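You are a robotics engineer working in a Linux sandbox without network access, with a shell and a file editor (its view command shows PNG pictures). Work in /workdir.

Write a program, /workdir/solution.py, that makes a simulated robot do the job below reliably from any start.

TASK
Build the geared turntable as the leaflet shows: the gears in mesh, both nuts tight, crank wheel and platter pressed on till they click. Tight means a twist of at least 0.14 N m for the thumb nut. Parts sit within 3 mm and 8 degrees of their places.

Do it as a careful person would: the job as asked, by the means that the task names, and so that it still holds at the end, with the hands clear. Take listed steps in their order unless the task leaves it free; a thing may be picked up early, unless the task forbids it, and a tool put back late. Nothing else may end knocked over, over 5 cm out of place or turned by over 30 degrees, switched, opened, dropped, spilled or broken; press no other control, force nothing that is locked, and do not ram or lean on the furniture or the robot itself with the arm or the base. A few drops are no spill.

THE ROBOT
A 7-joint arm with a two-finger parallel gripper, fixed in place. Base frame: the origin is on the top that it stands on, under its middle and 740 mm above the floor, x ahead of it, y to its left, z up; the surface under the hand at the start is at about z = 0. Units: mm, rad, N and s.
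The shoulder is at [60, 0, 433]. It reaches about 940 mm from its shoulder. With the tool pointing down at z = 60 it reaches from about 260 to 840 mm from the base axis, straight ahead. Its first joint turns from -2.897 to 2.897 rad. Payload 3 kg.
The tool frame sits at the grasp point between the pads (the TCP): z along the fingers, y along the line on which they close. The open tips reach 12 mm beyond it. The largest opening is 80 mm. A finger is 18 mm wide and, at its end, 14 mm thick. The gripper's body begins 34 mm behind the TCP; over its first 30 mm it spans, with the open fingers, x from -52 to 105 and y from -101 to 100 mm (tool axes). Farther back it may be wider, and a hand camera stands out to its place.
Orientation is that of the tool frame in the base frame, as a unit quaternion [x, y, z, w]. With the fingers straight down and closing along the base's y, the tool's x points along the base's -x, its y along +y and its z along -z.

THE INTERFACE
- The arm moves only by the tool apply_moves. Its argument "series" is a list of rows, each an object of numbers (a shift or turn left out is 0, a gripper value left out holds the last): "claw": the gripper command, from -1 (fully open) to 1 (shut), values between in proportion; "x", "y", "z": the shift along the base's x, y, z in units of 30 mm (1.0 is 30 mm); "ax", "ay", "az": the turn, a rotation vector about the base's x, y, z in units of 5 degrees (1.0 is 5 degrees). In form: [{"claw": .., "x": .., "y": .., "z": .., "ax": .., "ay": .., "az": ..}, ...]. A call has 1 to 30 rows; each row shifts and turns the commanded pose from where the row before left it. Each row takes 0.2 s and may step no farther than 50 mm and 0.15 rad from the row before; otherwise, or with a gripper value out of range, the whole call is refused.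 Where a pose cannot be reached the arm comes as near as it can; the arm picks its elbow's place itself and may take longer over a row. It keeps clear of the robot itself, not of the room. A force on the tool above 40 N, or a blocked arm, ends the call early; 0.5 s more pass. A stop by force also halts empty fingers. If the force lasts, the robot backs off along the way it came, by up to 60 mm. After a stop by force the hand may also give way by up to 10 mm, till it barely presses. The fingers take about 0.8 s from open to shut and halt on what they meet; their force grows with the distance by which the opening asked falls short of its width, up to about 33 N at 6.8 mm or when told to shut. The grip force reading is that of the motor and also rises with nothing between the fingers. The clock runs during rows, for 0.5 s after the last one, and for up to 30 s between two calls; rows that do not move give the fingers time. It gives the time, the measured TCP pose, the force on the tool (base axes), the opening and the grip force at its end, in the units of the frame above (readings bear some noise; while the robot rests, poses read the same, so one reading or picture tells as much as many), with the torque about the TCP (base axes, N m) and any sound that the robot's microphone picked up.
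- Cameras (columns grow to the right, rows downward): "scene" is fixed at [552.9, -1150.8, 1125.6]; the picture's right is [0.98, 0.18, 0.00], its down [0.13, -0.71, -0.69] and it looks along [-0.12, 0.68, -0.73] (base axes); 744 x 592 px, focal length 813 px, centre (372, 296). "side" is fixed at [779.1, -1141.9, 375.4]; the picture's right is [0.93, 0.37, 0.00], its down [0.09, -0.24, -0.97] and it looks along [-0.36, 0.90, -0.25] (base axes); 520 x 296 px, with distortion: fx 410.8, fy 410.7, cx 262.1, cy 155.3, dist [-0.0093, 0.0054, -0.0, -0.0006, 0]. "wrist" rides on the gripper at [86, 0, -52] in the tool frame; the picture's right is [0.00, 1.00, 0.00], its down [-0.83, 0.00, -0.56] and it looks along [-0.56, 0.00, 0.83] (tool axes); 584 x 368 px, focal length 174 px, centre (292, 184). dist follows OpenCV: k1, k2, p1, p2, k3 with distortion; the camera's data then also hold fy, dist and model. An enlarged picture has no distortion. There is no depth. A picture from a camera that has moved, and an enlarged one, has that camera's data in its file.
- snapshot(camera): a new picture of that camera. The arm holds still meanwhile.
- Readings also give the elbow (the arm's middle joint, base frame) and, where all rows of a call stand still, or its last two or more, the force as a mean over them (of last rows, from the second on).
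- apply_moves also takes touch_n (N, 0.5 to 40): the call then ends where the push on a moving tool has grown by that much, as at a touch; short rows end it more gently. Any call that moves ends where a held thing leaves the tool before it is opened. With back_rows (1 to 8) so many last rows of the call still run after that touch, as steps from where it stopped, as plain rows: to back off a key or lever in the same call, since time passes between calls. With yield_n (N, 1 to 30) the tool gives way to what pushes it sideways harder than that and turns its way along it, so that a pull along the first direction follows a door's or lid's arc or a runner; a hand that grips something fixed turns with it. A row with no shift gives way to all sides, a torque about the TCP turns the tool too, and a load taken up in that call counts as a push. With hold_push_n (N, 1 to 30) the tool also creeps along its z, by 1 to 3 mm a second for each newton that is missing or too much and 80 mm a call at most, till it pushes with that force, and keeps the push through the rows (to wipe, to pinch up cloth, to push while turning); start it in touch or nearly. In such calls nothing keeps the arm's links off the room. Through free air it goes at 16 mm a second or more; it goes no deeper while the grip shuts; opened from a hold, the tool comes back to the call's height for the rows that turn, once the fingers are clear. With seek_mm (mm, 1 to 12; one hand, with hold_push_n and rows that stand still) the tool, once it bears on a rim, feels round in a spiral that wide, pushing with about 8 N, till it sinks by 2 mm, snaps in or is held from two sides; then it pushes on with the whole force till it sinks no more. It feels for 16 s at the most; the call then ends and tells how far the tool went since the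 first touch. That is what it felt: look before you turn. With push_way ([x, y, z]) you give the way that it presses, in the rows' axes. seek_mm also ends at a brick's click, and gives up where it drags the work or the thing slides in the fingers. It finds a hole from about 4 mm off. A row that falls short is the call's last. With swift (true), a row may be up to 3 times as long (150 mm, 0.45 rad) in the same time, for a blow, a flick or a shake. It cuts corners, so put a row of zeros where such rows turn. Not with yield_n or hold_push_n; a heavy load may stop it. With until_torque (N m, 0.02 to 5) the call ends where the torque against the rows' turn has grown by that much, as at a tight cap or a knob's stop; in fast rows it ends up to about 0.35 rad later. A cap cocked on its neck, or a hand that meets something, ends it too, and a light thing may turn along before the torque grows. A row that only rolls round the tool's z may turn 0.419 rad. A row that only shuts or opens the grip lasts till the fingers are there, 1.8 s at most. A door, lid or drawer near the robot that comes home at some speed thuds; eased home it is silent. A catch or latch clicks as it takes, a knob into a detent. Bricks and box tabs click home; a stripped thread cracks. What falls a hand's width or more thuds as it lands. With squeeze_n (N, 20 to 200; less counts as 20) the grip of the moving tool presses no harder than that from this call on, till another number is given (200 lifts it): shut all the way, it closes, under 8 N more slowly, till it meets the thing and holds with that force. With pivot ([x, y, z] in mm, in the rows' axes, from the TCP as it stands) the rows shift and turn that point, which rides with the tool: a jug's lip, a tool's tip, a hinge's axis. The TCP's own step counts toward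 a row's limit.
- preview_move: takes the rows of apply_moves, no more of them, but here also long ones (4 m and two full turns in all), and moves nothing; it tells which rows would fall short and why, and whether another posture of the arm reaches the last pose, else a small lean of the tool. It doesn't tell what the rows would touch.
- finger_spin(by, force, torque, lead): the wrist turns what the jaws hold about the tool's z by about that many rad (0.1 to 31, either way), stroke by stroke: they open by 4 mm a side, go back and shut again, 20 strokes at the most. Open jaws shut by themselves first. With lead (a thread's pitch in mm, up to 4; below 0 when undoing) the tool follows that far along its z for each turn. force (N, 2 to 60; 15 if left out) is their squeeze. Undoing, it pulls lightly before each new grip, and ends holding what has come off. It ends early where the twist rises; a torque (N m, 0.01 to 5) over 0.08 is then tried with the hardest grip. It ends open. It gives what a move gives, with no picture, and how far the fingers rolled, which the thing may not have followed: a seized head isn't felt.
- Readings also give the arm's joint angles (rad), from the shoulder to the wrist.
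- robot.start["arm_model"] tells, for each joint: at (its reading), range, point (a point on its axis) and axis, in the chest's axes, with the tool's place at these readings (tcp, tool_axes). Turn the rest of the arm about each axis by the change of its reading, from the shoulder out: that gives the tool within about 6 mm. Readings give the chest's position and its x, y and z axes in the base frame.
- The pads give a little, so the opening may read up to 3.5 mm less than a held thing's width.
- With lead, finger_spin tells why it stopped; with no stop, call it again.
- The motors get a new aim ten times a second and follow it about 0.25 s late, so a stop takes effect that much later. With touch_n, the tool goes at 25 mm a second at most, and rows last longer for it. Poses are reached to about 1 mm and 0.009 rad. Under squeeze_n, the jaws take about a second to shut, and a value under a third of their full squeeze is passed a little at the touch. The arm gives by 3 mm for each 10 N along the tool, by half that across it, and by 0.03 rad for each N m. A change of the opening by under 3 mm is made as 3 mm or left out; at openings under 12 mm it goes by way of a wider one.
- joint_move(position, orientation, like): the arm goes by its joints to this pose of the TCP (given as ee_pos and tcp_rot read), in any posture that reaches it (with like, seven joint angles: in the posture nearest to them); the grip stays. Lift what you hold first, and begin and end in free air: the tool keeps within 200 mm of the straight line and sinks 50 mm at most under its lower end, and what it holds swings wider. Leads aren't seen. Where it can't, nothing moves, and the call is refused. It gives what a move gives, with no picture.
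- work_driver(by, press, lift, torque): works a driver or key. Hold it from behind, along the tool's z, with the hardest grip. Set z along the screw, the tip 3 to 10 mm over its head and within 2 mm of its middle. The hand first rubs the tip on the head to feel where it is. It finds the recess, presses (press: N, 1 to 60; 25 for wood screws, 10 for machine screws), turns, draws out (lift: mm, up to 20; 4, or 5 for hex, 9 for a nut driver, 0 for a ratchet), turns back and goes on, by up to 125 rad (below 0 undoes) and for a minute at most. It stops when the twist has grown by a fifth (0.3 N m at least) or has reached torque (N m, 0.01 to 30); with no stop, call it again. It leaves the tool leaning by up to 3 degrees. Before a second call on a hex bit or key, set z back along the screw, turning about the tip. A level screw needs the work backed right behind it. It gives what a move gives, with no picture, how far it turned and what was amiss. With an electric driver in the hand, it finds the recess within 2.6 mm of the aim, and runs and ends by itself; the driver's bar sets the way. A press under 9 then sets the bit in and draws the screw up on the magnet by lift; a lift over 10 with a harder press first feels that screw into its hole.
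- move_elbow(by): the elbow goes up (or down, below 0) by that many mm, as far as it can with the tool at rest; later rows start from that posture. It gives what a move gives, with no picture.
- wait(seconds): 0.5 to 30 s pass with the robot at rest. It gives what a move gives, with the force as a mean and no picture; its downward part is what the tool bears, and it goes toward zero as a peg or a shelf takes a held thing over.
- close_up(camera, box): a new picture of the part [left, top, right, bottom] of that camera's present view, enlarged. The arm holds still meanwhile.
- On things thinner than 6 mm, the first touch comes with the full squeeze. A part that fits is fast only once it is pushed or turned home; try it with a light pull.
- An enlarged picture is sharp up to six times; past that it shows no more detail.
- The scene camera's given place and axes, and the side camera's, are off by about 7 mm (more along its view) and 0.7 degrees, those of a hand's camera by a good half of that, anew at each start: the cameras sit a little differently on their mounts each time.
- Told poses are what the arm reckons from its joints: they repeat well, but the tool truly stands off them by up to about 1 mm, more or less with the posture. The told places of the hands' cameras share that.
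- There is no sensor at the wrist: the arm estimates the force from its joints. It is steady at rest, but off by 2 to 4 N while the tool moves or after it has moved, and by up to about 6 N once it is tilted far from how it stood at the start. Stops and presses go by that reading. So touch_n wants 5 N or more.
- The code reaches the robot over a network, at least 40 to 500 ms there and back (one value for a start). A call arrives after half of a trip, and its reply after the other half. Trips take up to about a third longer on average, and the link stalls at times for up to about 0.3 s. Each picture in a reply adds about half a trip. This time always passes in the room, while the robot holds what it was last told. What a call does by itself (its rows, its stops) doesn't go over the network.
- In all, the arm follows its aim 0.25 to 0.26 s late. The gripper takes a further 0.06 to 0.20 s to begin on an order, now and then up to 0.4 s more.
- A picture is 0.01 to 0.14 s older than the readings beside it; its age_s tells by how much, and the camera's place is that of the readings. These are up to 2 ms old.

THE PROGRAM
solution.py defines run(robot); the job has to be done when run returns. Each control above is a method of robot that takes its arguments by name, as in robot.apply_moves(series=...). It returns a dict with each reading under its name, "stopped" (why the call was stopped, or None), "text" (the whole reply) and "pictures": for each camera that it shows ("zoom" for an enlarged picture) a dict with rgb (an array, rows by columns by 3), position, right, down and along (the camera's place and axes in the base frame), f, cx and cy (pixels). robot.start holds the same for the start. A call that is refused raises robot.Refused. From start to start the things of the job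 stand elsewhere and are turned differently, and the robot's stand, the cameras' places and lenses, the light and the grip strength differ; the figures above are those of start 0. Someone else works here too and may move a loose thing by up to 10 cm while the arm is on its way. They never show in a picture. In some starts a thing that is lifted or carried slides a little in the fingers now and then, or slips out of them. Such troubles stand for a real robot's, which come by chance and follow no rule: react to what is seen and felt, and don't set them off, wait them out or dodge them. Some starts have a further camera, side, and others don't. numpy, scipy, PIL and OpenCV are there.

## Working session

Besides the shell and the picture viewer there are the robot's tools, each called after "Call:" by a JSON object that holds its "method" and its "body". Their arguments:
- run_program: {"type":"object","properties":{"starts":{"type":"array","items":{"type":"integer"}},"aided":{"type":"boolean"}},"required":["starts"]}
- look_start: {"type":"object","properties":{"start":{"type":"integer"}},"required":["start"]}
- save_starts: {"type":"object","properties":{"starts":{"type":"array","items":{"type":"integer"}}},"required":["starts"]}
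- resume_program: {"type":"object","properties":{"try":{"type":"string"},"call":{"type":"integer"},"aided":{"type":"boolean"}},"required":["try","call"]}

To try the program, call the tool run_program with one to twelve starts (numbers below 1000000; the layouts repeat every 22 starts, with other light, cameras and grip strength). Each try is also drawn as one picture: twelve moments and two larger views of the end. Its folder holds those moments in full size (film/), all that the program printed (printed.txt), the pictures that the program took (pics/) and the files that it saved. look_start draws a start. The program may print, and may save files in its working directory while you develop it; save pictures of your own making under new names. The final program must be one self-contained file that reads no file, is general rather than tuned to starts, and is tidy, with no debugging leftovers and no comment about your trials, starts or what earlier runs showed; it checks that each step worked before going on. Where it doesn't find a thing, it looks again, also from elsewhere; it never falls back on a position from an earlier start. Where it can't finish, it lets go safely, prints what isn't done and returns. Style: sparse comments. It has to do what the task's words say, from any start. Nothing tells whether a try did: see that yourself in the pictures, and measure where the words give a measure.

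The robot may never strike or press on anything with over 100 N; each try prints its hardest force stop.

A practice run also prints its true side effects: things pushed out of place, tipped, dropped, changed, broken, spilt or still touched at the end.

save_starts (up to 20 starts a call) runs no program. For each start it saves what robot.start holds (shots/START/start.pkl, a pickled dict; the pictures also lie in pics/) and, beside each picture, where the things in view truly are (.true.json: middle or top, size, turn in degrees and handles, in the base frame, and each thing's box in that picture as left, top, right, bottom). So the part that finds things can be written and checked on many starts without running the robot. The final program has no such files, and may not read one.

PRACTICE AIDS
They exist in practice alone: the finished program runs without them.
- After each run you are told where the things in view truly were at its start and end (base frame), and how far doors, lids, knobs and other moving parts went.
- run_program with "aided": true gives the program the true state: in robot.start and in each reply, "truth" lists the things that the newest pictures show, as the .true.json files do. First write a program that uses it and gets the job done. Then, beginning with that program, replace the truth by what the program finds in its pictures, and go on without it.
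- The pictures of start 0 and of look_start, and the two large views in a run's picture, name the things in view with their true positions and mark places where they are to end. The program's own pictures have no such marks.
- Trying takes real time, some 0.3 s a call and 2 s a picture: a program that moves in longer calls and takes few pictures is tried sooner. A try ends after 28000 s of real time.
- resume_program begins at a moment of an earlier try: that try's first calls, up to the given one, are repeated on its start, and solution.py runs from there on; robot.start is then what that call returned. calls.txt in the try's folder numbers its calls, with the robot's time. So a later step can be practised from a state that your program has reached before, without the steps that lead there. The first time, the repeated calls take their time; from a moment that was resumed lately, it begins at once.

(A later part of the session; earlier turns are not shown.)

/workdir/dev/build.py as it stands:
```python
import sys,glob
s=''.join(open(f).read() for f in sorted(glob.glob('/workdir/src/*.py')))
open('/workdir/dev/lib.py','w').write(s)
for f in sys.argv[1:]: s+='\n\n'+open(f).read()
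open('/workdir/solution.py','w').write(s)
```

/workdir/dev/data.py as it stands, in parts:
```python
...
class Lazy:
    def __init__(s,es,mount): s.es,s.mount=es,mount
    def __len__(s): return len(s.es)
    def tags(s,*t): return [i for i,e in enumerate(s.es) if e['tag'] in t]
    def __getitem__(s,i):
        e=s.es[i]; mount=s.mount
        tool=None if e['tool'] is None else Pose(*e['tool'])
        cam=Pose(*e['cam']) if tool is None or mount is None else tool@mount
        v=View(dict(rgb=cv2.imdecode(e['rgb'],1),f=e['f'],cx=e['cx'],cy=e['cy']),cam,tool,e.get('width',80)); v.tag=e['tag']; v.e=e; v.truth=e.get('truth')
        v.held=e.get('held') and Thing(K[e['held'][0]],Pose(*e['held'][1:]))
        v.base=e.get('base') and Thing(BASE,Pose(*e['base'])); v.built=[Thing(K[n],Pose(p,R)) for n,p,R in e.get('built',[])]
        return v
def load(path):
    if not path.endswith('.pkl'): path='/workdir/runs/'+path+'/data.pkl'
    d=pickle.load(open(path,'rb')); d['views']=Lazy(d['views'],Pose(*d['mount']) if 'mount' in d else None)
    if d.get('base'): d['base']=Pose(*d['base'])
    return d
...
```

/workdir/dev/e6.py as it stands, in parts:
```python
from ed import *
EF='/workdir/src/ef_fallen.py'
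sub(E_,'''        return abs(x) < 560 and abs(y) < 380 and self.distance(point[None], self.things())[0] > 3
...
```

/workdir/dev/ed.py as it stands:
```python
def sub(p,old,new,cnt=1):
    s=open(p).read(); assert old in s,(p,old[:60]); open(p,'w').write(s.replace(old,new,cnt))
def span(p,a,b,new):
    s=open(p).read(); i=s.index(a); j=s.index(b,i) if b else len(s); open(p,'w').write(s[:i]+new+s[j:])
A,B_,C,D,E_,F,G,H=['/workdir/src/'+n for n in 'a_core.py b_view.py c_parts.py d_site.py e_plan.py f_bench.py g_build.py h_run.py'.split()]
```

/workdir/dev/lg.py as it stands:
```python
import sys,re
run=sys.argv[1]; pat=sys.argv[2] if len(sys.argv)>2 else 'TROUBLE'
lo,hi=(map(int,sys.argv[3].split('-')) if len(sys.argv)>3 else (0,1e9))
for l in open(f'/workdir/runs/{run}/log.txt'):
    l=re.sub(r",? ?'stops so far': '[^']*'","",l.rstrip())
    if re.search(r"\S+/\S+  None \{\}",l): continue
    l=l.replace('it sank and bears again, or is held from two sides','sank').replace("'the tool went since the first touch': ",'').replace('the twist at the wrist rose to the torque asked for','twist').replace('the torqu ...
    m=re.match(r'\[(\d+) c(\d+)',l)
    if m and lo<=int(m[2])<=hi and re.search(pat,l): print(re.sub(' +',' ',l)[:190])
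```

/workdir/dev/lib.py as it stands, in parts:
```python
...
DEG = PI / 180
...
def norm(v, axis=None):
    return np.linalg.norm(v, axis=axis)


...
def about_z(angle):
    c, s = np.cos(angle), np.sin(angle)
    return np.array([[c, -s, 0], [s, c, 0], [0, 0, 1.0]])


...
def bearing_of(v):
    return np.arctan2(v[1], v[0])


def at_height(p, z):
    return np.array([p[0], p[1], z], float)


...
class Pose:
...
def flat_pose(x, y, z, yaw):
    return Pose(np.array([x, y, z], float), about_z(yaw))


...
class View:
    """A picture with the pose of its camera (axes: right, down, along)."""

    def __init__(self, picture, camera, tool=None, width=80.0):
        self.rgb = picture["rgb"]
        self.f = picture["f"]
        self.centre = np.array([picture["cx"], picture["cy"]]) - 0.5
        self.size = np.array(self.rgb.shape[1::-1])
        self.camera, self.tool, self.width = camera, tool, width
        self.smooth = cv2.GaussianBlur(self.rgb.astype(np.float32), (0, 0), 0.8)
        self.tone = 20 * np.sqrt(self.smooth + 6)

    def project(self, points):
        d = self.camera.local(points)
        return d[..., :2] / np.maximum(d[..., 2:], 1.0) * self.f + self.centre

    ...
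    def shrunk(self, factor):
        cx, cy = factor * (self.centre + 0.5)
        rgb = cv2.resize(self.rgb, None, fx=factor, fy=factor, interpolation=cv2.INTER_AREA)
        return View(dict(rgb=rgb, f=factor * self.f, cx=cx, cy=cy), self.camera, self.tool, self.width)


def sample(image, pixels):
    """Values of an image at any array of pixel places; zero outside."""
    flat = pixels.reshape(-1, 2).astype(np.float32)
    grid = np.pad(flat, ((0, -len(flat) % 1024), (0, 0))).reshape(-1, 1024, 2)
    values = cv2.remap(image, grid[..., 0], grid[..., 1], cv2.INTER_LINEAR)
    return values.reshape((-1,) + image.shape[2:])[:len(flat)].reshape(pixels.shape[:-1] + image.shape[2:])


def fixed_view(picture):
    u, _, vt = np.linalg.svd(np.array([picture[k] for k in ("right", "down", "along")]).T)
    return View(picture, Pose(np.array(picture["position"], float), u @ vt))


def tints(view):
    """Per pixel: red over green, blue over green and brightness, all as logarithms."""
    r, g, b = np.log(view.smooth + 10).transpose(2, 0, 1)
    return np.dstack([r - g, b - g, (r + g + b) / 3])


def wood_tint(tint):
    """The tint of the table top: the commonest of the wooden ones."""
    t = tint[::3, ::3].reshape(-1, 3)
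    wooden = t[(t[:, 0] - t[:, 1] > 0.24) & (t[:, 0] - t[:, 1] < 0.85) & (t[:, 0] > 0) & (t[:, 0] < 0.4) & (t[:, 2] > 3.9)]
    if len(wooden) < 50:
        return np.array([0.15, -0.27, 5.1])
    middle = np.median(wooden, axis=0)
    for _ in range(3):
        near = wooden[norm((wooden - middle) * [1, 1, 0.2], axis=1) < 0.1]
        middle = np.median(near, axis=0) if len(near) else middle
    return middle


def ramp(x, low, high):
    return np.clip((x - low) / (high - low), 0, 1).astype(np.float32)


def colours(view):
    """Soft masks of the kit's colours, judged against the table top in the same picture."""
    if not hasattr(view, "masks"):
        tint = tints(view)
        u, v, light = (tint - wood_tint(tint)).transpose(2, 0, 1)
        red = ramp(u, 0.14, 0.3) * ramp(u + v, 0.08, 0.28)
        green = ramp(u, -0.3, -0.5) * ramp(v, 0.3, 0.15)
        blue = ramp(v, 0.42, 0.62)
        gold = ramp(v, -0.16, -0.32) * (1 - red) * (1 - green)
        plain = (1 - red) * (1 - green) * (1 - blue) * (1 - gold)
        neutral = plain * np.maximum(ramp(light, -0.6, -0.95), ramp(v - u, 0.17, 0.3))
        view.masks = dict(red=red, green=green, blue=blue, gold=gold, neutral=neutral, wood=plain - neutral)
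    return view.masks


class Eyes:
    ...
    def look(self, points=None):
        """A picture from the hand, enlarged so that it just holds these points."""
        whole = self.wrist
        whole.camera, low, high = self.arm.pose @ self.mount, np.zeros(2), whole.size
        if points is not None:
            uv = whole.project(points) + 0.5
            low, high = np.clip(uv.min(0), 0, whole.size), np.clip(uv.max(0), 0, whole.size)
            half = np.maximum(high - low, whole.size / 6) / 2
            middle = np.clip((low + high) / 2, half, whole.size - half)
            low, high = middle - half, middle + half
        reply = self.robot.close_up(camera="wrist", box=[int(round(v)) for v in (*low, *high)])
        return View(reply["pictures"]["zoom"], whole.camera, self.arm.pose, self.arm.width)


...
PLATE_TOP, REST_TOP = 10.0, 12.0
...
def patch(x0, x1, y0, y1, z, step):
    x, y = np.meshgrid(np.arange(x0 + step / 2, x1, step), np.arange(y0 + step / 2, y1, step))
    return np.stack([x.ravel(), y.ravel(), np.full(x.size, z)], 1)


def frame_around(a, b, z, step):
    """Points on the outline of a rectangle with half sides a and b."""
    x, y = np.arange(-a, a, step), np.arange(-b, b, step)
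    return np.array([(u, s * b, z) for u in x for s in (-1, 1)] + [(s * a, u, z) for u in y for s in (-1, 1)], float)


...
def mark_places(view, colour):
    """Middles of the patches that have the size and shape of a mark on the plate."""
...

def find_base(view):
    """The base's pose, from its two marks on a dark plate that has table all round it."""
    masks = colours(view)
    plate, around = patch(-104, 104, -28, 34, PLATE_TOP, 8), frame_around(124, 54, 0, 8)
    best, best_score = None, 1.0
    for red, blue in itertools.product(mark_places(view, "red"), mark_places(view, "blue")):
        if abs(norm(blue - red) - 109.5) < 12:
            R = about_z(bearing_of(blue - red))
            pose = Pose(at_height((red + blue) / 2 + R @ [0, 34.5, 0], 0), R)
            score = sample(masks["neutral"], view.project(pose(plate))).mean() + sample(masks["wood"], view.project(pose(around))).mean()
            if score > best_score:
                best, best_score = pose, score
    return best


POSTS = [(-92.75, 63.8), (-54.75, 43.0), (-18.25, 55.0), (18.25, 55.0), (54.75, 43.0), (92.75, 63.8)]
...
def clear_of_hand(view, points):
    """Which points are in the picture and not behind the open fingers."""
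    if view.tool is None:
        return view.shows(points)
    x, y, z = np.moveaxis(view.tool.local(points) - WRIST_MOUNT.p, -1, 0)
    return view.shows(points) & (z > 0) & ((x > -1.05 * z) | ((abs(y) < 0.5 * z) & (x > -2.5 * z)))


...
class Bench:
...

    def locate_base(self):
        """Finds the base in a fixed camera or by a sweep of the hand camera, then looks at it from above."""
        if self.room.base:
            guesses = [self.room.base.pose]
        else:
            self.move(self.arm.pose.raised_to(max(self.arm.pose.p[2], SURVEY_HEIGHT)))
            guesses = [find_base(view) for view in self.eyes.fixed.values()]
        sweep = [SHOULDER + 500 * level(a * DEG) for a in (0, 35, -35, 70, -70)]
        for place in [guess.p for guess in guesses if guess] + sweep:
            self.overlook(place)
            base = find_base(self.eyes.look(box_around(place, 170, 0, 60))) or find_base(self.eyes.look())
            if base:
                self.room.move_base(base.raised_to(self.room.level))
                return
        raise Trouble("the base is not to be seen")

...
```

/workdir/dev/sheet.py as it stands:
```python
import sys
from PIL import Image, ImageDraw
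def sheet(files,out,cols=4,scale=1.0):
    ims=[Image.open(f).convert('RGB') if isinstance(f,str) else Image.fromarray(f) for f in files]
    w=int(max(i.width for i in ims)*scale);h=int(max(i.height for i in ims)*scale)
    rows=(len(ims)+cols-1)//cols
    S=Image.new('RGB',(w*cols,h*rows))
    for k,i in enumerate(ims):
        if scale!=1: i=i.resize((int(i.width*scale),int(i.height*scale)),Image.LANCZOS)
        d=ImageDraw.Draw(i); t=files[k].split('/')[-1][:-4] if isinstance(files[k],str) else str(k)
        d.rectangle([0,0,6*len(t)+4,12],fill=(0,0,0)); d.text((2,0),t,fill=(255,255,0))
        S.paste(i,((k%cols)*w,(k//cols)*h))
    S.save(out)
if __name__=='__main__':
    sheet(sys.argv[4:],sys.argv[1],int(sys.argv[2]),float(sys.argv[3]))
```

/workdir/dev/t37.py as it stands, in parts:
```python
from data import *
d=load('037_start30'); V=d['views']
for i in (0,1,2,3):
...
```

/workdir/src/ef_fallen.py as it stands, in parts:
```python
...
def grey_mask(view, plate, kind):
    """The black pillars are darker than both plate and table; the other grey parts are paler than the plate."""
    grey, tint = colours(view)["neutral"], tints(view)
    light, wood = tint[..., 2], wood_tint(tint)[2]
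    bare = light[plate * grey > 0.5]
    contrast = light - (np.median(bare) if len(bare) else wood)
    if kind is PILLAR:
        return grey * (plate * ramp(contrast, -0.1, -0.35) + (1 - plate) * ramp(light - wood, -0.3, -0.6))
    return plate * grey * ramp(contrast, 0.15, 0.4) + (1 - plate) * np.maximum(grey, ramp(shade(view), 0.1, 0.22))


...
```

View /tmp/a.png

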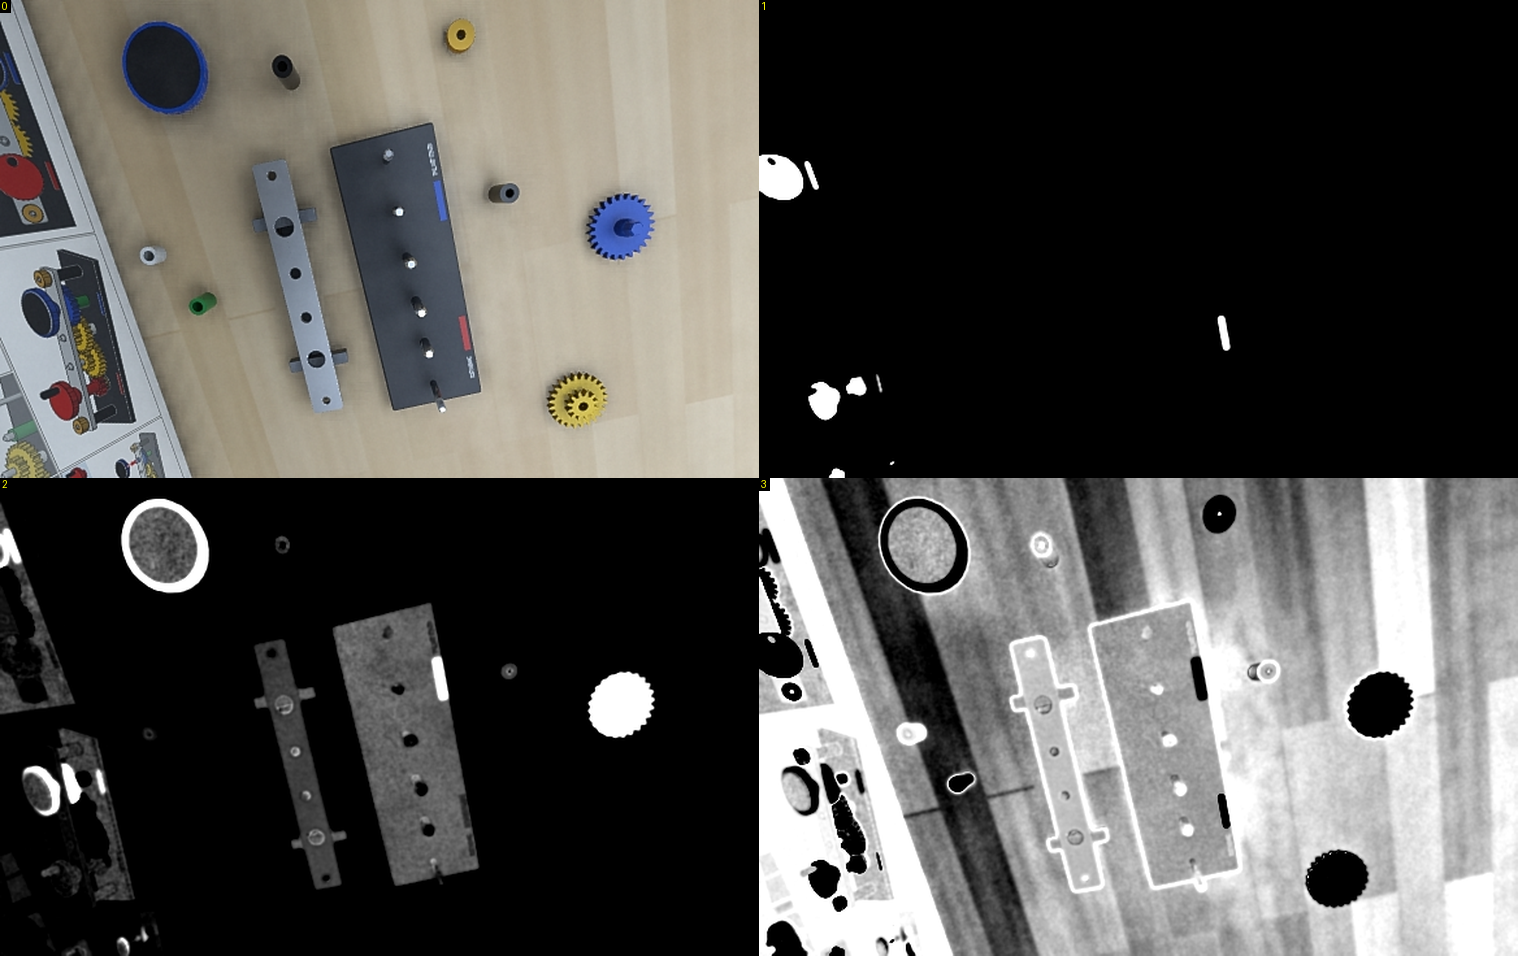

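```bash
cd /workdir/dev; cat > t38.py <<'E'
from data import *
import os
def table_tint(v,base):
    P=base(patch(-300,300,-200,150,0,6)); P=P[clear_of_hand(v,P)]
    if len(P)<200: return None
    t=sample(tints(v).astype(np.float32),v.project(P)); m=np.median(t,0)
    return m,np.percentile(t[:,0]-t[:,1],[15,85])
for run in sorted(os.listdir('../runs')):
    p=f'../runs/{run}/data.pkl'
    if not os.path.exists(p) or int(run[:3])<26: continue
    try: d=load(run)
    except Exception as e: continue
    V=d['views']
    if V.es[0]['tag']!='locate_base': continue
    base=d['base'] if run!='037_start30' else flat_pose(481,297,0,-135*DEG)
    o=[]
    for i in (0,3):
        r=table_tint(V[i],base)
        if r: o.append(f'{r[0]} {r[1]} est-{wood_tint(tints(V[i]))-r[0]}')
    print(run,*o)
E
python3 t38.py | awk '{s=$1; sub(/^[0-9]+_/,"",s); if(!(s in a)){a[s]=1; print}}'
```

```text
027_start0 [ 0.06 -0.17  4.99] [-0.06  0.28] est-[ 0.01 -0.03 -0.02] [ 0.07 -0.18  4.92] [0.17 0.29] est-[ 0.01 -0.03  0.04]
027_start1 [ 0.11 -0.24  4.96] [0.02 0.39] est-[ 0.01 -0.01  0.08] [ 0.11 -0.25  4.98] [0.28 0.39] est-[ 0.   -0.01  0.01]
027_start3 [ 0.06 -0.17  4.96] [-0.07  0.28] est-[ 0.01 -0.02  0.02] [ 0.06 -0.18  4.91] [0.1  0.28] est-[ 0.01 -0.03  0.03]
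027_start5 [ 0.06 -0.19  4.99] [-0.06  0.29] est-[ 0.01 -0.02 -0.  ] [ 0.06 -0.19  4.82] [0.08 0.3 ] est-[ 0.01 -0.02  0.03]
029_start6 [ 0.11 -0.19  5.1 ] [-0.02  0.34] est-[ 0.   -0.01  0.02] [ 0.11 -0.2   5.02] [0.11 0.34] est-[ 0.   -0.01  0.03]
030_start10 [ 0.14 -0.3   4.92] [0.32 0.48] est-[ 0.   -0.    0.08] [ 0.14 -0.3   4.94] [0.37 0.48] est-[ 0.   -0.01  0.07]
030_start11 [ 0.09 -0.22  4.96] [0.19 0.34] est-[ 0.   -0.    0.03] [ 0.09 -0.22  4.8 ] [0.25 0.35] est-[-0.   -0.01  0.07]
030_start12 [ 0.11 -0.15  5.18] [-0.04  0.31] est-[ 0.   -0.01  0.05] [ 0.12 -0.16  5.25] [0.18 0.33] est-[ 0.   -0.02 -0.  ]
030_start13 [ 0.15 -0.27  5.1 ] [0.12 0.46] est-[ 0.   -0.01  0.06] [ 0.16 -0.27  5.02] [0.37 0.48] est-[ 0.   -0.01  0.08]
030_start2 [ 0.1  -0.22  4.87] [0.01 0.36] est-[ 0.   -0.01  0.14] [ 0.1  -0.23  4.94] [0.12 0.37] est-[ 0.   -0.02  0.05]
030_start4 [ 0.12 -0.21  5.  ] [0.02 0.37] est-[ 0.   -0.01  0.1 ] [ 0.12 -0.22  4.91] [0.25 0.39] est-[-0.   -0.01  0.07]
030_start7 [ 0.13 -0.2   5.22] [0.03 0.37] est-[ 0.   -0.01  0.04] [ 0.13 -0.21  5.15] [0.28 0.38] est-[ 0.   -0.02  0.02]
030_start8 [ 0.1  -0.16  5.01] [-0.06  0.3 ] est-[ 0.01 -0.02  0.08] [ 0.1  -0.18  5.06] [0.11 0.32] est-[ 0.   -0.02  0.06]
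030_start9 [ 0.14 -0.18  4.94] [0.01 0.36] est-[ 0.   -0.01  0.03] [ 0.15 -0.19  4.95] [0.15 0.37] est-[ 0.   -0.02  0.05]
035_start14 [ 0.09 -0.19  5.  ] [0.   0.32] est-[ 0.01 -0.01  0.01] [ 0.09 -0.19  4.93] [0.22 0.32] est-[ 0.   -0.01  0.03]
035_start15 [ 0.08 -0.2   4.87] [-0.03  0.32] est-[ 0.01 -0.01  0.06] [ 0.08 -0.2   4.86] [0.19 0.32] est-[ 0.   -0.01  0.05]
035_start16 [ 0.16 -0.24  5.04] [0.13 0.45] est-[ 0.   -0.    0.06] [ 0.16 -0.24  5.05] [0.32 0.45] est-[ 0.   -0.01  0.06]
035_start17 [ 0.13 -0.2   4.91] [0.03 0.37] est-[ 0.   -0.01  0.04] [ 0.13 -0.2   5.02] [0.21 0.38] est-[ 0.   -0.01  0.06]
036_start18 [ 0.1  -0.23  5.13] [0.01 0.37] est-[ 0.   -0.01  0.1 ] [ 0.1  -0.23  5.07] [0.19 0.38] est-[-0.   -0.01  0.06]
036_start20 [ 0.11 -0.26  4.86] [0.1  0.41] est-[ 0.   -0.    0.07] [ 0.11 -0.26  4.95] [0.31 0.41] est-[ 0.   -0.01  0.06]
037_start22 [ 0.11 -0.25  4.77] [0.06 0.41] est-[ 0.01 -0.01  0.19] [ 0.11 -0.25  4.69] [0.31 0.42] est-[ 0.   -0.01  0.09]
037_start24 [ 0.11 -0.15  4.99] [-0.05  0.3 ] est-[ 0.01 -0.02  0.01] [ 0.11 -0.16  5.05] [0.06 0.31] est-[ 0.   -0.02  0.05]
037_start27 [ 0.13 -0.16  4.89] [-0.    0.34] est-[ 0.01 -0.01  0.16] [ 0.14 -0.16  4.99] [0.14 0.34] est-[ 0.   -0.02  0.06]
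037_start30 [ 0.04 -0.1   5.12] [-0.19  0.17] est-[-0.   -0.27 -0.24] [ 0.03 -0.09  5.22] [-0.03  0.15] est-[ 0.05 -0.35 -0.7 ]
037_start34 [ 0.1  -0.19  5.06] [-0.02  0.34] est-[ 0.   -0.02  0.08] [ 0.1 -0.2  5. ] [0.17 0.36] est-[ 0.   -0.02  0.01]
037_start38 [ 0.11 -0.2   4.93] [0.05 0.36] est-[ 0.   -0.01  0.04] [ 0.11 -0.2   4.93] [0.23 0.36] est-[ 0.   -0.01  0.06]
```

```bash
cd /workdir/dev; ls ../shots | wc -l; cat > t39.py <<'E'
from data import *
import os
def table_tint(view):
    t=tints(view)[::3,::3].reshape(-1,3); t=t[t[:,2]>3.9]
    w=t[:,0]-t[:,1]; lo,hi=np.percentile(w,[80,93])
    m=np.median(t[(w>lo)&(w<hi)],0)
    for _ in range(3):
        near=t[norm((t-m)*[1,1,0.2],axis=1)<0.1]; m=np.median(near,0)
    return m,len(near)/len(t)
for s in sorted(os.listdir('../shots'),key=int):
    st=pickle.load(open(f'../shots/{s}/start.pkl','rb')); o=[]
    for n,p in st['pictures'].items():
        v=fixed_view(p); m,sh=table_tint(v); o.append(f'{n[:2]} {m} {sh:.2f} d{abs(wood_tint(tints(v))-m)[:2].max():.2f}')
    print(s,*o)
E
python3 t39.py
```

```text
42
0 sc [ 0.12 -0.23  4.93] 0.55 d0.00 wr [ 0.07 -0.19  4.99] 0.47 d0.01 si [ 0.1  -0.19  5.16] 0.37 d0.00
1 sc [ 0.12 -0.27  5.  ] 0.65 d0.00 wr [ 0.11 -0.26  4.98] 0.56 d0.00 si [ 0.1  -0.25  4.99] 0.42 d0.00
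2 sc [ 0.11 -0.25  4.61] 0.57 d0.00 wr [ 0.1  -0.24  4.91] 0.55 d0.00 si [ 0.12 -0.27  5.04] 0.29 d0.00
3 sc [ 0.12 -0.24  4.98] 0.58 d0.00 wr [ 0.07 -0.2   5.06] 0.56 d0.01 si [ 0.1  -0.23  4.98] 0.26 d0.00
4 sc [ 0.13 -0.24  5.04] 0.61 d0.00 wr [ 0.12 -0.23  4.98] 0.55 d0.00 si [ 0.1  -0.21  5.04] 0.34 d0.00
5 sc [ 0.09 -0.22  4.89] 0.68 d0.00 wr [ 0.06 -0.21  4.92] 0.52 d0.01 si [ 0.08 -0.25  4.97] 0.37 d0.00
6 sc [ 0.09 -0.21  5.01] 0.65 d0.00 wr [ 0.11 -0.22  5.07] 0.67 d0.00 si [ 0.11 -0.23  5.06] 0.46 d0.00
7 sc [ 0.12 -0.22  5.22] 0.53 d0.00 wr [ 0.13 -0.23  5.13] 0.62 d0.00 si [ 0.13 -0.2   5.16] 0.31 d0.00
8 sc [ 0.09 -0.2   5.07] 0.54 d0.00 wr [ 0.11 -0.21  5.03] 0.70 d0.00 si [ 0.14 -0.22  5.12] 0.28 d0.00
9 sc [ 0.15 -0.24  5.33] 0.52 d0.00 wr [ 0.15 -0.2   5.1 ] 0.57 d0.00 si [ 0.12 -0.21  5.2 ] 0.39 d0.00
10 sc [ 0.11 -0.29  5.02] 0.59 d0.00 wr [ 0.14 -0.29  5.03] 0.41 d0.00 si [ 0.09 -0.29  5.06] 0.33 d0.00
11 sc [ 0.11 -0.24  5.04] 0.52 d0.00 wr [ 0.09 -0.22  4.91] 0.43 d0.00 si [ 0.1  -0.24  5.13] 0.31 d0.00
12 sc [ 0.11 -0.19  5.1 ] 0.54 d0.00 wr [ 0.11 -0.17  5.27] 0.39 d0.01 si [ 0.15 -0.22  5.25] 0.37 d0.00
13 sc [ 0.12 -0.24  5.12] 0.59 d0.00 wr [ 0.16 -0.28  5.13] 0.60 d0.00 si [ 0.09 -0.22  5.18] 0.35 d0.00
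14 sc [ 0.09 -0.22  4.98] 0.54 d0.00 wr [ 0.1  -0.21  5.04] 0.55 d0.00 si [ 0.07 -0.14  4.97] 0.47 d0.05
15 sc [ 0.07 -0.22  4.81] 0.50 d0.00 wr [ 0.08 -0.21  4.93] 0.45 d0.00 si [ 0.07 -0.21  4.95] 0.51 d0.01
16 sc [ 0.11 -0.22  4.99] 0.53 d0.00 wr [ 0.16 -0.25  5.14] 0.47 d0.00 si [ 0.11 -0.23  5.14] 0.38 d0.00
17 sc [ 0.23 -0.28  4.98] 0.58 d0.00 wr [ 0.13 -0.22  5.05] 0.55 d0.00 si [ 0.12 -0.22  5.01] 0.29 d0.00
18 sc [ 0.07 -0.21  5.05] 0.65 d0.01 wr [ 0.1  -0.24  5.14] 0.51 d0.00 si [ 0.09 -0.21  5.14] 0.39 d0.00
19 sc [ 0.05 -0.18  4.93] 0.67 d0.02 wr [ 0.07 -0.19  4.96] 0.40 d0.01 si [ 0.07 -0.2   4.89] 0.30 d0.01
20 sc [ 0.12 -0.27  5.05] 0.60 d0.00 wr [ 0.11 -0.26  4.95] 0.43 d0.00 si [ 0.15 -0.26  5.02] 0.42 d0.00
21 sc [ 0.12 -0.24  5.1 ] 0.58 d0.00 wr [ 0.11 -0.25  5.17] 0.43 d0.00 si [ 0.12 -0.24  5.03] 0.22 d0.00
1000 sc [ 0.1  -0.2   5.22] 0.63 d0.00 wr [ 0.08 -0.19  5.08] 0.43 d0.01 si [ 0.09 -0.19  5.13] 0.41 d0.00
1001 sc [ 0.09 -0.23  5.01] 0.54 d0.00 wr [ 0.08 -0.17  5.05] 0.52 d0.02 si [ 0.04 -0.17  5.05] 0.36 d0.05
1002 sc [ 0.07 -0.2   4.95] 0.49 d0.01 wr [ 0.09 -0.21  5.05] 0.38 d0.00 si [ 0.03 -0.19  5.05] 0.41 d0.04
1003 sc [ 0.11 -0.2   5.  ] 0.65 d0.00 wr [ 0.14 -0.22  5.03] 0.33 d0.00 si [ 0.1  -0.2   5.04] 0.39 d0.00
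1004 sc [ 0.14 -0.2   5.18] 0.50 d0.00 wr [ 0.13 -0.23  5.06] 0.59 d0.00 si [ 0.12 -0.19  4.97] 0.37 d0.00
1005 sc [ 0.11 -0.2   5.03] 0.57 d0.00 wr [ 0.13 -0.21  4.84] 0.50 d0.00 si [ 0.09 -0.17  5.08] 0.43 d0.01
1006 sc [ 0.09 -0.19  5.02] 0.51 d0.00 wr [ 0.11 -0.23  5.05] 0.73 d0.00 si [ 0.07 -0.18  5.27] 0.37 d0.01
1007 sc [ 0.12 -0.24  5.11] 0.62 d0.00 wr [ 0.13 -0.27  5.08] 0.54 d0.00 si [ 0.13 -0.27  5.11] 0.33 d0.00
1008 sc [ 0.1  -0.24  5.13] 0.46 d0.00 wr [ 0.09 -0.26  4.99] 0.61 d0.00 si [ 0.07 -0.22  5.03] 0.44 d0.00
1009 sc [ 0.1  -0.25  5.05] 0.54 d0.00 wr [ 0.06 -0.23  4.92] 0.54 d0.01 si [ 0.14 -0.29  4.94] 0.37 d0.00
1010 sc [ 0.09 -0.17  5.  ] 0.58 d0.02 wr [ 0.1  -0.15  4.92] 0.42 d0.02 si [ 0.11 -0.19  4.9 ] 0.37 d0.00
1011 sc [ 0.02 -0.14  4.96] 0.64 d0.07 wr [ 0.04 -0.15  4.87] 0.58 d0.05 si [ 0.05 -0.16  4.9 ] 0.42 d0.04
1012 sc [ 0.02 -0.13  4.9 ] 0.49 d0.10 wr [ 0.1  -0.18  4.9 ] 0.40 d0.00 si [ 0.01 -0.13  4.93] 0.36 d0.09
1013 sc [ 0.1  -0.18  5.06] 0.52 d0.01 wr [ 0.13 -0.2   5.01] 0.55 d0.00 si [ 0.08 -0.16  5.11] 0.37 d0.02
1014 sc [ 0.13 -0.21  5.1 ] 0.49 d0.00 wr [ 0.09 -0.18  5.12] 0.56 d0.01 si [ 0.1  -0.18  5.19] 0.29 d0.00
1015 sc [ 0.11 -0.21  5.06] 0.60 d0.00 wr [ 0.12 -0.24  5.13] 0.57 d0.00 si [ 0.11 -0.23  5.01] 0.24 d0.00
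1016 sc [ 0.11 -0.23  5.  ] 0.58 d0.00 wr [ 0.11 -0.24  5.  ] 0.55 d0.00 si [ 0.1  -0.21  5.  ] 0.44 d0.00
1017 sc [ 0.11 -0.19  4.94] 0.54 d0.00 wr [ 0.12 -0.21  4.91] 0.43 d0.00 si [ 0.08 -0.2   5.04] 0.31 d0.00
1018 sc [ 0.13 -0.26  4.98] 0.65 d0.00 wr [ 0.08 -0.21  4.93] 0.45 d0.00 si [ 0.13 -0.28  5.  ] 0.35 d0.00
1019 sc [ 0.11 -0.27  5.02] 0.56 d0.00 wr [ 0.1  -0.24  5.18] 0.61 d0.00 si [ 0.15 -0.31  5.13] 0.29 d0.00
```

```bash
cd /workdir/dev; cp -r ../src /tmp/src_v37; cat > /tmp/p.py <<'E'
import sys; sys.path.insert(0,'/workdir/dev')
from ed import *
EF='/workdir/src/ef_fallen.py'
sub(B_,'''    def __init__(self, picture, camera, tool=None, width=80.0):''','''    def __init__(self, picture, camera, tool=None, width=80.0, table=None):''')
sub(B_,'''        self.tone = 20 * np.sqrt(self.smooth + 6)
''','''        self.tone = 20 * np.sqrt(self.smooth + 6)
        self.table = table_tint(self) if table is None else table
''')
sub(B_,"self.camera, self.tool, self.width)\n\n\ndef sample","self.camera, self.tool, self.width, self.table)\n\n\ndef sample")
span(B_,'def wood_tint','def ramp','''def commonest(samples, some):
    middle = np.median(some, axis=0)
    for _ in range(3):
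        near = samples[norm((samples - middle) * [1, 1, 0.2], axis=1) < 0.1]
        middle = np.median(near, axis=0) if len(near) else middle
    return middle


def table_tint(view):
    """The table's tint under this camera's colour cast: the warmest that covers much of a wide view."""
    samples = tints(view)[::3, ::3].reshape(-1, 3)
    samples = samples[samples[:, 2] > samples[:, 2].mean() - 0.8]
    order = np.argsort(samples[:, 0] - samples[:, 1])
    return commonest(samples, samples[order[int(0.8 * len(order)):int(0.93 * len(order))]])


def wood_tint(view):
    """The table's tint in the light of this picture."""
    samples = tints(view)[::3, ::3].reshape(-1, 3)
    wooden = samples[norm((samples - view.table) * [1, 1, 0.08], axis=1) < 0.1]
    return commonest(wooden, wooden) if len(wooden) > 50 else view.table


''')
sub(B_,'''        tint = tints(view)
        u, v, light = (tint - wood_tint(tint)).transpose(2, 0, 1)''','''        u, v, light = (tints(view) - wood_tint(view)).transpose(2, 0, 1)''')
sub(B_,"whole.camera, self.arm.pose, self.arm.width)","whole.camera, self.arm.pose, self.arm.width, whole.table)")
sub(EF,'''    grey, tint = colours(view)["neutral"], tints(view)
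    light, wood = tint[..., 2], wood_tint(tint)[2]
''','''    grey, light, wood = colours(view)["neutral"], tints(view)[..., 2], wood_tint(view)[2]
''')
sub('/workdir/dev/data.py',"def __init__(s,es,mount): s.es,s.mount=es,mount","""def __init__(s,es,mount,path=None):
        s.es,s.mount,s.table=es,mount,None
        from PIL import Image
        s.table=table_tint(View(dict(rgb=np.array(Image.open(path+'/pics/000_wrist.png').convert('RGB')),f=1,cx=0,cy=0),None)) if path and glob.glob(path+'/pics/000_wrist.png') else None""")
sub('/workdir/dev/data.py',"e.get('width',80));","e.get('width',80),s.table);")
sub('/workdir/dev/data.py',"Pose(*d['mount']) if 'mount' in d else None)","Pose(*d['mount']) if 'mount' in d else None,path[:-9])")
E
python3 /tmp/p.py; grep -n "wood_tint" ../src/*.py; python3 build.py; cat > t38.py <<'E'
from data import *
import os
def old(tint):
    t = tint[::3, ::3].reshape(-1, 3)
    wooden = t[(t[:, 0] - t[:, 1] > 0.24) & (t[:, 0] - t[:, 1] < 0.85) & (t[:, 0] > 0) & (t[:, 0] < 0.4) & (t[:, 2] > 3.9)]
    if len(wooden) < 50: return np.array([0.15, -0.27, 5.1])
    return commonest(wooden,wooden)
def cands(view):
    masks=colours(view); o=[]
    plate, around = patch(-104, 104, -28, 34, PLATE_TOP, 8), frame_around(124, 54, 0, 8)
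    for red, blue in itertools.product(mark_places(view, "red"), mark_places(view, "blue")):
        if abs(norm(blue - red) - 109.5) < 12:
            R = about_z(bearing_of(blue - red))
            pose = Pose(at_height((red + blue) / 2 + R @ [0, 34.5, 0], 0), R)
            o.append((pose.p,sample(masks["neutral"], view.project(pose(plate))).mean(),sample(masks["wood"], view.project(pose(around))).mean()))
    return o
for run in sorted(os.listdir('../runs')):
    if not os.path.exists(f'../runs/{run}/data.pkl') or int(run[:3])<30: continue
    d=load(run); V=d['views']
    if V.es[0]['tag']!='locate_base': continue
    base=d['base'] if run!='037_start30' else flat_pose(481,297,0,-135*DEG)
    W=np.array([np.r_[wood_tint(v)-v.table,wood_tint(v)-old(tints(v))] for i in range(0,len(V),5) for v in [V[i]]])
    sc=[i for i in V.tags('locate_base','survey','scan')][::2]; good=[];bad=[]
    for i in sc:
        for p,a,b in cands(V[i]): (good if norm(p-base.p)<12 else bad).append((a,b))
    print(run,V.table,W.min(0),W.max(0),'good',len(good),np.min(good,0) if good else '','bad',len(bad),np.array(bad)[np.argmax(np.sum(bad,1))] if bad else '')
E
python3 t38.py
```

```text
../src/b_view.py:80:def wood_tint(view):
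../src/b_view.py:94:        u, v, light = (tints(view) - wood_tint(view)).transpose(2, 0, 1)
../src/ef_fallen.py:28:    grey, light, wood = colours(view)["neutral"], tints(view)[..., 2], wood_tint(view)[2]
030_start1 [ 0.11 -0.26  4.98] [-0.01 -0.02 -0.63 -0.   -0.   -0.  ] [0.02 0.05 0.24 0.   0.   0.  ] good 3 [0.76 0.67] bad 2 [0.4  0.43]
030_start10 [ 0.14 -0.29  5.03] [-0.01 -0.04 -0.59 -0.   -0.01 -0.  ] [0.03 0.02 0.17 0.01 0.   0.04] good 4 [0.35 0.42] bad 2 [0.5  0.35]
030_start11 [ 0.09 -0.22  4.91] [-0.01 -0.03 -0.76 -0.   -0.   -0.02] [0.03 0.03 0.11 0.   0.01 0.04] good 5 [0.1  0.43] bad 2 [0.24 0.42]
030_start12 [ 0.11 -0.17  5.27] [-0.02 -0.05 -0.53 -0.02  0.   -0.02] [ 0.04  0.03  0.16 -0.    0.05  0.15] good 3 [0.99 1.  ] bad 2 [0.44 0.45]
030_start13 [ 0.16 -0.28  5.13] [-0.01 -0.04 -0.47 -0.   -0.   -0.  ] [0.03 0.03 0.13 0.   0.   0.01] good 3 [0.5  0.64] bad 1 [0.33 0.55]
030_start2 [ 0.1  -0.24  4.91] [-0.01 -0.04 -0.51 -0.01  0.   -0.02] [0.01 0.05 0.2  0.   0.03 0.05] good 5 [0.65 0.63] bad 0 
030_start3 [ 0.07 -0.2   5.06] [-0.03 -0.02 -0.52 -0.02  0.   -0.05] [ 0.02  0.07  0.2  -0.    0.1   0.17] good 5 [0.37 0.69] bad 0 
030_start4 [ 0.12 -0.23  4.98] [-0.02 -0.03 -0.66 -0.   -0.   -0.  ] [0.02 0.05 0.3  0.02 0.18 0.3 ] good 12 [0.98 0.79] bad 1 [0.34 0.47]
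030_start5 [ 0.06 -0.21  4.92] [-0.02 -0.02 -0.48 -0.1   0.   -0.05] [0.02 0.06 0.18 0.   0.11 0.14] good 6 [0.17 0.43] bad 0 
030_start7 [ 0.13 -0.23  5.13] [-0.03 -0.03 -0.47 -0.   -0.   -0.  ] [0.02 0.06 0.3  0.   0.   0.07] good 21 [0.55 0.73] bad 8 [0.5  0.35]
030_start8 [ 0.11 -0.21  5.03] [-0.02 -0.   -0.68 -0.03 -0.   -0.01] [0.01 0.08 0.29 0.   0.03 0.72] good 10 [0.78 0.92] bad 4 [0.49 0.43]
030_start9 [ 0.15 -0.2   5.1 ] [-0.02 -0.03 -0.35 -0.02 -0.   -0.07] [0.02 0.04 0.13 0.   0.03 0.34] good 3 [0.98 0.87] bad 2 [0.35 0.45]
035_start14 [ 0.1  -0.21  5.04] [-0.02 -0.02 -0.35 -0.01  0.   -0.  ] [ 0.02  0.06  0.1  -0.    0.02  0.15] good 3 [0.81 0.52] bad 2 [0.31 0.37]
035_start15 [ 0.08 -0.21  4.93] [-0.02 -0.02 -0.56 -0.01 -0.   -0.01] [ 0.01  0.04  0.21 -0.    0.03  0.07] good 4 [0.99 0.97] bad 0 
035_start16 [ 0.16 -0.25  5.14] [-0.01 -0.04 -0.31 -0.   -0.01  0.  ] [0.02 0.04 0.19 0.   0.   0.89] good 7 [0.98 0.99] bad 2 [0.39 0.38]
035_start17 [ 0.13 -0.22  5.05] [-0.02 -0.   -0.54 -0.   -0.   -0.  ] [0.02 0.05 0.2  0.   0.   0.  ] good 6 [0.57 0.55] bad 0 
035_start3 [ 0.07 -0.2   5.06] [-0.01 -0.01 -0.36 -0.02  0.   -0.02] [ 0.02  0.04  0.02 -0.    0.04  0.18] good 3 [0.83 0.44] bad 0 
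035_start9 [ 0.15 -0.2   5.1 ] [-0.03 -0.04 -0.34 -0.01  0.   -0.1 ] [0.02 0.08 0.11 0.   0.01 0.  ] good 4 [0.9  0.84] bad 2 [0.35 0.45]
036_start0 [ 0.07 -0.19  4.99] [-0.02 -0.03 -0.43 -0.03  0.   -0.05] [ 0.02  0.05  0.28 -0.    0.1   0.22] good 5 [0.47 0.79] bad 1 [0.36 0.43]
036_start1 [ 0.11 -0.26  4.98] [-0.02 -0.02 -0.61 -0.   -0.01 -0.  ] [0.02 0.06 0.35 0.   0.   0.03] good 17 [0.21 0.39] bad 3 [0.4  0.43]
036_start10 [ 0.14 -0.29  5.03] [-0.01 -0.04 -0.53 -0.   -0.    0.  ] [0.04 0.03 0.19 0.   0.   0.02] good 18 [0.34 0.38] bad 5 [0.54 0.41]
036_start12 [ 0.11 -0.17  5.27] [-0.02 -0.04 -0.49 -0.02  0.   -0.01] [ 0.02  0.03  0.16 -0.    0.05  0.15] good 3 [0.99 1.  ] bad 1 [0.44 0.46]
036_start14 [ 0.1  -0.21  5.04] [-0.02 -0.02 -0.47 -0.01  0.   -0.01] [0.03 0.05 0.22 0.   0.04 0.07] good 5 [0.41 0.44] bad 3 [0.33 0.41]
036_start16 [ 0.16 -0.25  5.14] [-0.01 -0.05 -0.53 -0.   -0.   -0.  ] [0.02 0.04 0.23 0.   0.   0.1 ] good 6 [0.55 0.49] bad 4 [0.39 0.38]
036_start18 [ 0.1  -0.24  5.14] [-0.02 -0.04 -0.64 -0.   -0.   -0.  ] [0.04 0.03 0.29 0.   0.   0.03] good 13 [0.62 0.59] bad 1 [0.4  0.29]
036_start2 [ 0.1  -0.24  4.91] [-0.02 -0.04 -0.5  -0.05 -0.   -0.02] [0.02 0.05 0.3  0.   0.14 0.27] good 19 [0.8  0.71] bad 5 [0.6  0.52]
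036_start20 [ 0.11 -0.26  4.95] [-0.01 -0.04 -0.44 -0.   -0.   -0.  ] [0.03 0.03 0.23 0.   0.01 0.01] good 17 [0.36 0.42] bad 4 [0.46 0.43]
036_start5 [ 0.06 -0.21  4.92] [-0.01 -0.02 -0.38 -0.01 -0.   -0.  ] [ 0.02  0.04  0.18 -0.    0.02  0.11] good 4 [0.76 0.61] bad 0 
036_start6 [ 0.11 -0.22  5.07] [-0.02 -0.04 -0.44 -0.01  0.   -0.  ] [0.04 0.05 0.26 0.   0.01 0.06] good 7 [0.38 0.55] bad 1 [0.34 0.56]
036_start8 [ 0.11 -0.21  5.03] [-0.02 -0.01 -0.58 -0.02  0.   -0.09] [0.02 0.07 0.33 0.   0.09 0.18] good 35 [0.75 0.67] bad 10 [0.59 0.52]
037_start22 [ 0.12 -0.28  4.91] [-0.02 -0.02 -0.59 -0.   -0.   -0.  ] [0.02 0.05 0.17 0.   0.   0.01] good 8 [0.4  0.63] bad 1 [0.33 0.42]
037_start24 [ 0.11 -0.2   5.07] [-0.01 -0.01 -0.37 -0.01  0.   -0.01] [ 0.01  0.06  0.21 -0.    0.03  0.24] good 12 [0.41 0.64] bad 0 
037_start27 [ 0.14 -0.16  5.  ] [-0.01 -0.05 -0.48 -0.    0.   -0.01] [0.03 0.02 0.19 0.   0.01 0.03] good 17 [0.25 0.41] bad 8 [0.57 0.48]
037_start30 [ 0.05 -0.13  5.09] [-0.01  0.01 -0.14 -0.08  0.06  0.29] [-0.    0.03  0.09  0.01  0.35  0.66] good 1 [0.99 1.  ] bad 1 [0.3  0.54]
037_start34 [ 0.1  -0.22  5.1 ] [-0.01 -0.03 -0.57 -0.   -0.   -0.01] [0.03 0.05 0.16 0.   0.   0.03] good 5 [0.28 0.31] bad 1 [0.18 0.19]
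037_start38 [ 0.11 -0.21  5.04] [-0.01 -0.04 -0.61 -0.   -0.   -0.01] [0.03 0.04 0.12 0.   0.01 0.03] good 12 [0.42 0.8 ] bad 2 [0.44 0.38]
```

```bash
cd /workdir/dev; cat > /tmp/p.py <<'E'
import sys; sys.path.insert(0,'/workdir/dev')
from ed import *
span(D,'def find_base','POSTS = ','''def find_base(view):
    """The base's pose, from its two marks on a plate that has table all round it, unlike its pictures on the leaflet."""
    wood, best, best_score = colours(view)["wood"], None, 0.65
    plate, around = patch(-104, 104, -28, 34, PLATE_TOP, 8), frame_around(124, 54, 0, 8)
    for red, blue in itertools.product(mark_places(view, "red"), mark_places(view, "blue")):
        if abs(norm(blue - red) - 109.5) < 12:
            R = about_z(bearing_of(blue - red))
            pose = Pose(at_height((red + blue) / 2 + R @ [0, 34.5, 0], 0), R)
            score = sample(1 - wood, view.project(pose(plate))).mean() * sample(wood, view.project(pose(around))).mean()
            if score > best_score:
                best, best_score = pose, score
    return best


''')
E
python3 /tmp/p.py; python3 build.py; cat > t39.py <<'E'
from data import *
import os
for s in sorted(os.listdir('../shots'),key=int):
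    st=pickle.load(open(f'../shots/{s}/start.pkl','rb')); o=[]
    tr=json.load(open(glob.glob(f'../shots/{s}/pics/*scene*.true.json')[0])); tr=tr if isinstance(tr,list) else tr.get('things',tr)
    c=[e for e in tr if 'base' in e['name']][0]['centre']
    for n,p in st['pictures'].items():
        b=find_base(fixed_view(p)); o.append(f'{n[:2]}:'+(f'{norm((b.p-c)[:2]):.0f}' if b else '-'))
    print(s,*o,end=' | ')
for run in ['036_start8','037_start34','037_start27']:
    d=load(run); V=d['views']; print('\n',run,end=' ')
    for i in V.tags('scan','fallen_in_view'):
        v=V[i]
        if v.tool.p[2]>290 and norm((v.tool.p-v.base.pose.p)[:2])<130:
            b=find_base(v); print(len(v.built),f'{norm((b.p-v.base.pose.p)[:2]):.0f}' if b else '-',end=', ')
E
python3 t39.py; for s in 22 24; do echo; python3 lg.py 037_start$s 'TROUBLE|DROPPED|EXAMINE|ASIDE' | tail -22; done
```

```text
[1133 c952 v330] EXAMINE pillar at [ 534. -204. 10.] -> [ 534.5 -203.1 5.9] ax[-0.48 0.88 -0.01] m0.67 Terr[ 0.5 -0.1 -0.1] y-151 t90
[1133 c952 v330] TROUBLE the pillar can't be reached @first_in_reach<rescue<recover<build
[1161 c973 v342] EXAMINE pillar at [ 534. -204. 10.] -> [ 534.5 -202.9 6. ] ax[ 0.48 -0.88 0.01] m0.70 Terr[ 0.5 0.1 -0. ] y-151 t90
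[1161 c973 v342] TROUBLE the pillar can't be reached @first_in_reach<rescue<recover<build
[1213 c1024 v373] EXAMINE pillar at [ 473. -178. 10.] -> None
[1233 c1033 v376] EXAMINE pillar at [ 438. -204. 10.] -> None
[1253 c1042 v379] EXAMINE pillar at [ 435. -156. 10.] -> None
[1279 c1059 v388] EXAMINE pillar at [ 509. -274. 10.] -> None
[1312 c1085 v403] EXAMINE pillar at [ 521. -232. 10.] -> [ 534.2 -203.2 6.2] ax[ 0.47 -0.88 0.01] m0.62 Terr[ 0.2 -0.2 0.2] y-151 t90
[1312 c1085 v403] TROUBLE the pillar can't be reached @first_in_reach<rescue<find<line_up<pick<fetch<build
[1338 c1102 v411] EXAMINE pillar at [ 536. -237. 10.] -> [ 534.4 -203. 5.8] ax[ 0.48 -0.88 0.01] m0.65 Terr[ 0.4 -0. -0.2] y-151 t90
[1338 c1102 v411] TROUBLE the pillar can't be reached @first_in_reach<rescue<recover<build
[1366 c1120 v420] EXAMINE pillar at [ 549. -246. 10.] -> None
[1386 c1129 v423] EXAMINE pillar at [ 522. -230. 10.] -> [ 534.4 -202.8 6.1] ax[ 0.48 -0.88 0. ] m0.65 Terr[0.4 0.2 0.1] y-151 t90
[1386 c1129 v423] TROUBLE the pillar can't be reached @first_in_reach<rescue<recover<build
[1414 c1148 v433] EXAMINE pillar at [ 496. -207. 10.] -> [ 534.4 -202.9 6.2] ax[-0.48 0.88 -0.01] m0.60 Terr[0.4 0.1 0.2] y-151 t90
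[1414 c1148 v433] TROUBLE the pillar can't be reached @first_in_reach<rescue<recover<build
[1455 c1186 v456] EXAMINE pillar at [ 512. -216. 10.] -> [ 534.4 -202.9 6.3] ax[-0.48 0.88 -0.01] m0.65 Terr[0.4 0.1 0.3] y-151 t90
[1455 c1186 v456] TROUBLE the pillar can't be reached @first_in_reach<rescue<find<line_up<pick<fetch<build
[1483 c1205 v466] EXAMINE pillar at [ 558. -285. 10.] -> None
[1517 c1235 v484] EXAMINE pillar at [ 513. -217. 10.] -> [ 534.3 -202.9 6.3] ax[-0.48 0.88 0. ] m0.67 Terr[0.3 0.1 0.3] y-151 t90
[1517 c1235 v484] TROUBLE the pillar can't be reached @first_in_reach<rescue<find<line_up<pick<fetch<build

[1015 c793 v236] EXAMINE pillar at [551. 177. 10.] -> None
[1035 c802 v239] EXAMINE pillar at [577. 207. 10.] -> None
[1056 c811 v242] EXAMINE pillar at [509. 148. 10.] -> None
[1091 c837 v258] EXAMINE pillar at [261. 161. 10.] -> [258.4 163.5 6.8] ax[-0.97 0.25 0.01] m0.73 Terr[-0.6 -0.5 -0.2] y-104 t90
[1131 c857 v258] ASIDE [368. 268. 0.]
[1211 c923 v279] DROPPED bridge carry at [571. 214. 94.] base[-7. 22.]
[1211 c923 v279] TROUBLE injected @apply_moves<call<follow<line<move<travel<thread_on<build
[1239 c950 v292] EXAMINE bridge at [615. 177. 10.] -> None
[1281 c988 v318] EXAMINE bridge at [607. 167. 10.] -> [619.9 183.3 2.9] ax[ 0.01 -0.01 1. ] m0.81 Terr[-0.1 -0.7 -0.1] y-125 t0
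[1281 c988 v318] TROUBLE the bridge can't be reached @first_in_reach<rescue<find<line_up<pick<fetch<build
[1308 c1013 v336] TROUBLE the bridge can't be reached @first_in_reach<line_up<pick<fetch<build
[1323 c1030 v349] TROUBLE the bridge can't be reached @first_in_reach<line_up<pick<fetch<build
[1344 c1059 v371] TROUBLE the bridge can't be reached @first_in_reach<line_up<pick<fetch<build
[1357 c1071 v379] TROUBLE the bridge can't be reached @first_in_reach<line_up<pick<fetch<build
[1404 c1129 v422] EXAMINE bridge at [607. 167. 10.] -> [619.7 183.1 3.4] ax[ 0.02 -0.01 1. ] m0.81 Terr[-0.3 -0.9 0.4] y-125 t0
[1404 c1129 v422] TROUBLE the bridge can't be reached @first_in_reach<rescue<find<line_up<pick<fetch<build
[1433 c1156 v442] TROUBLE the bridge can't be reached @first_in_reach<line_up<pick<fetch<build
[1454 c1182 v461] TROUBLE the bridge can't be reached @first_in_reach<line_up<pick<fetch<build
[1468 c1195 v470] TROUBLE the bridge can't be reached @first_in_reach<line_up<pick<fetch<build
[1519 c1257 v515] EXAMINE bridge at [589. 140. 10.] -> [620. 183.1 2.9] ax[ 0.01 -0. 1. ] m0.81 Terr[ 0. -0.9 -0.1] y-125 t0
[1519 c1257 v515] TROUBLE the bridge can't be reached @first_in_reach<rescue<find<line_up<pick<fetch<build
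[1541 c1270 v523] TROUBLE the bridge can't be reached @first_in_reach<line_up<pick<fetch<buildTraceback (most recent call last):
  File "/workdir/dev/t39.py", line 6, in <module>
    c=[e for e in tr if 'base' in e['name']][0]['centre']
      ~~~~~~~~~~~~~~~~~~~~~~~~~~~~~~~~~~~~~~^^^
IndexError: list index out of range
```

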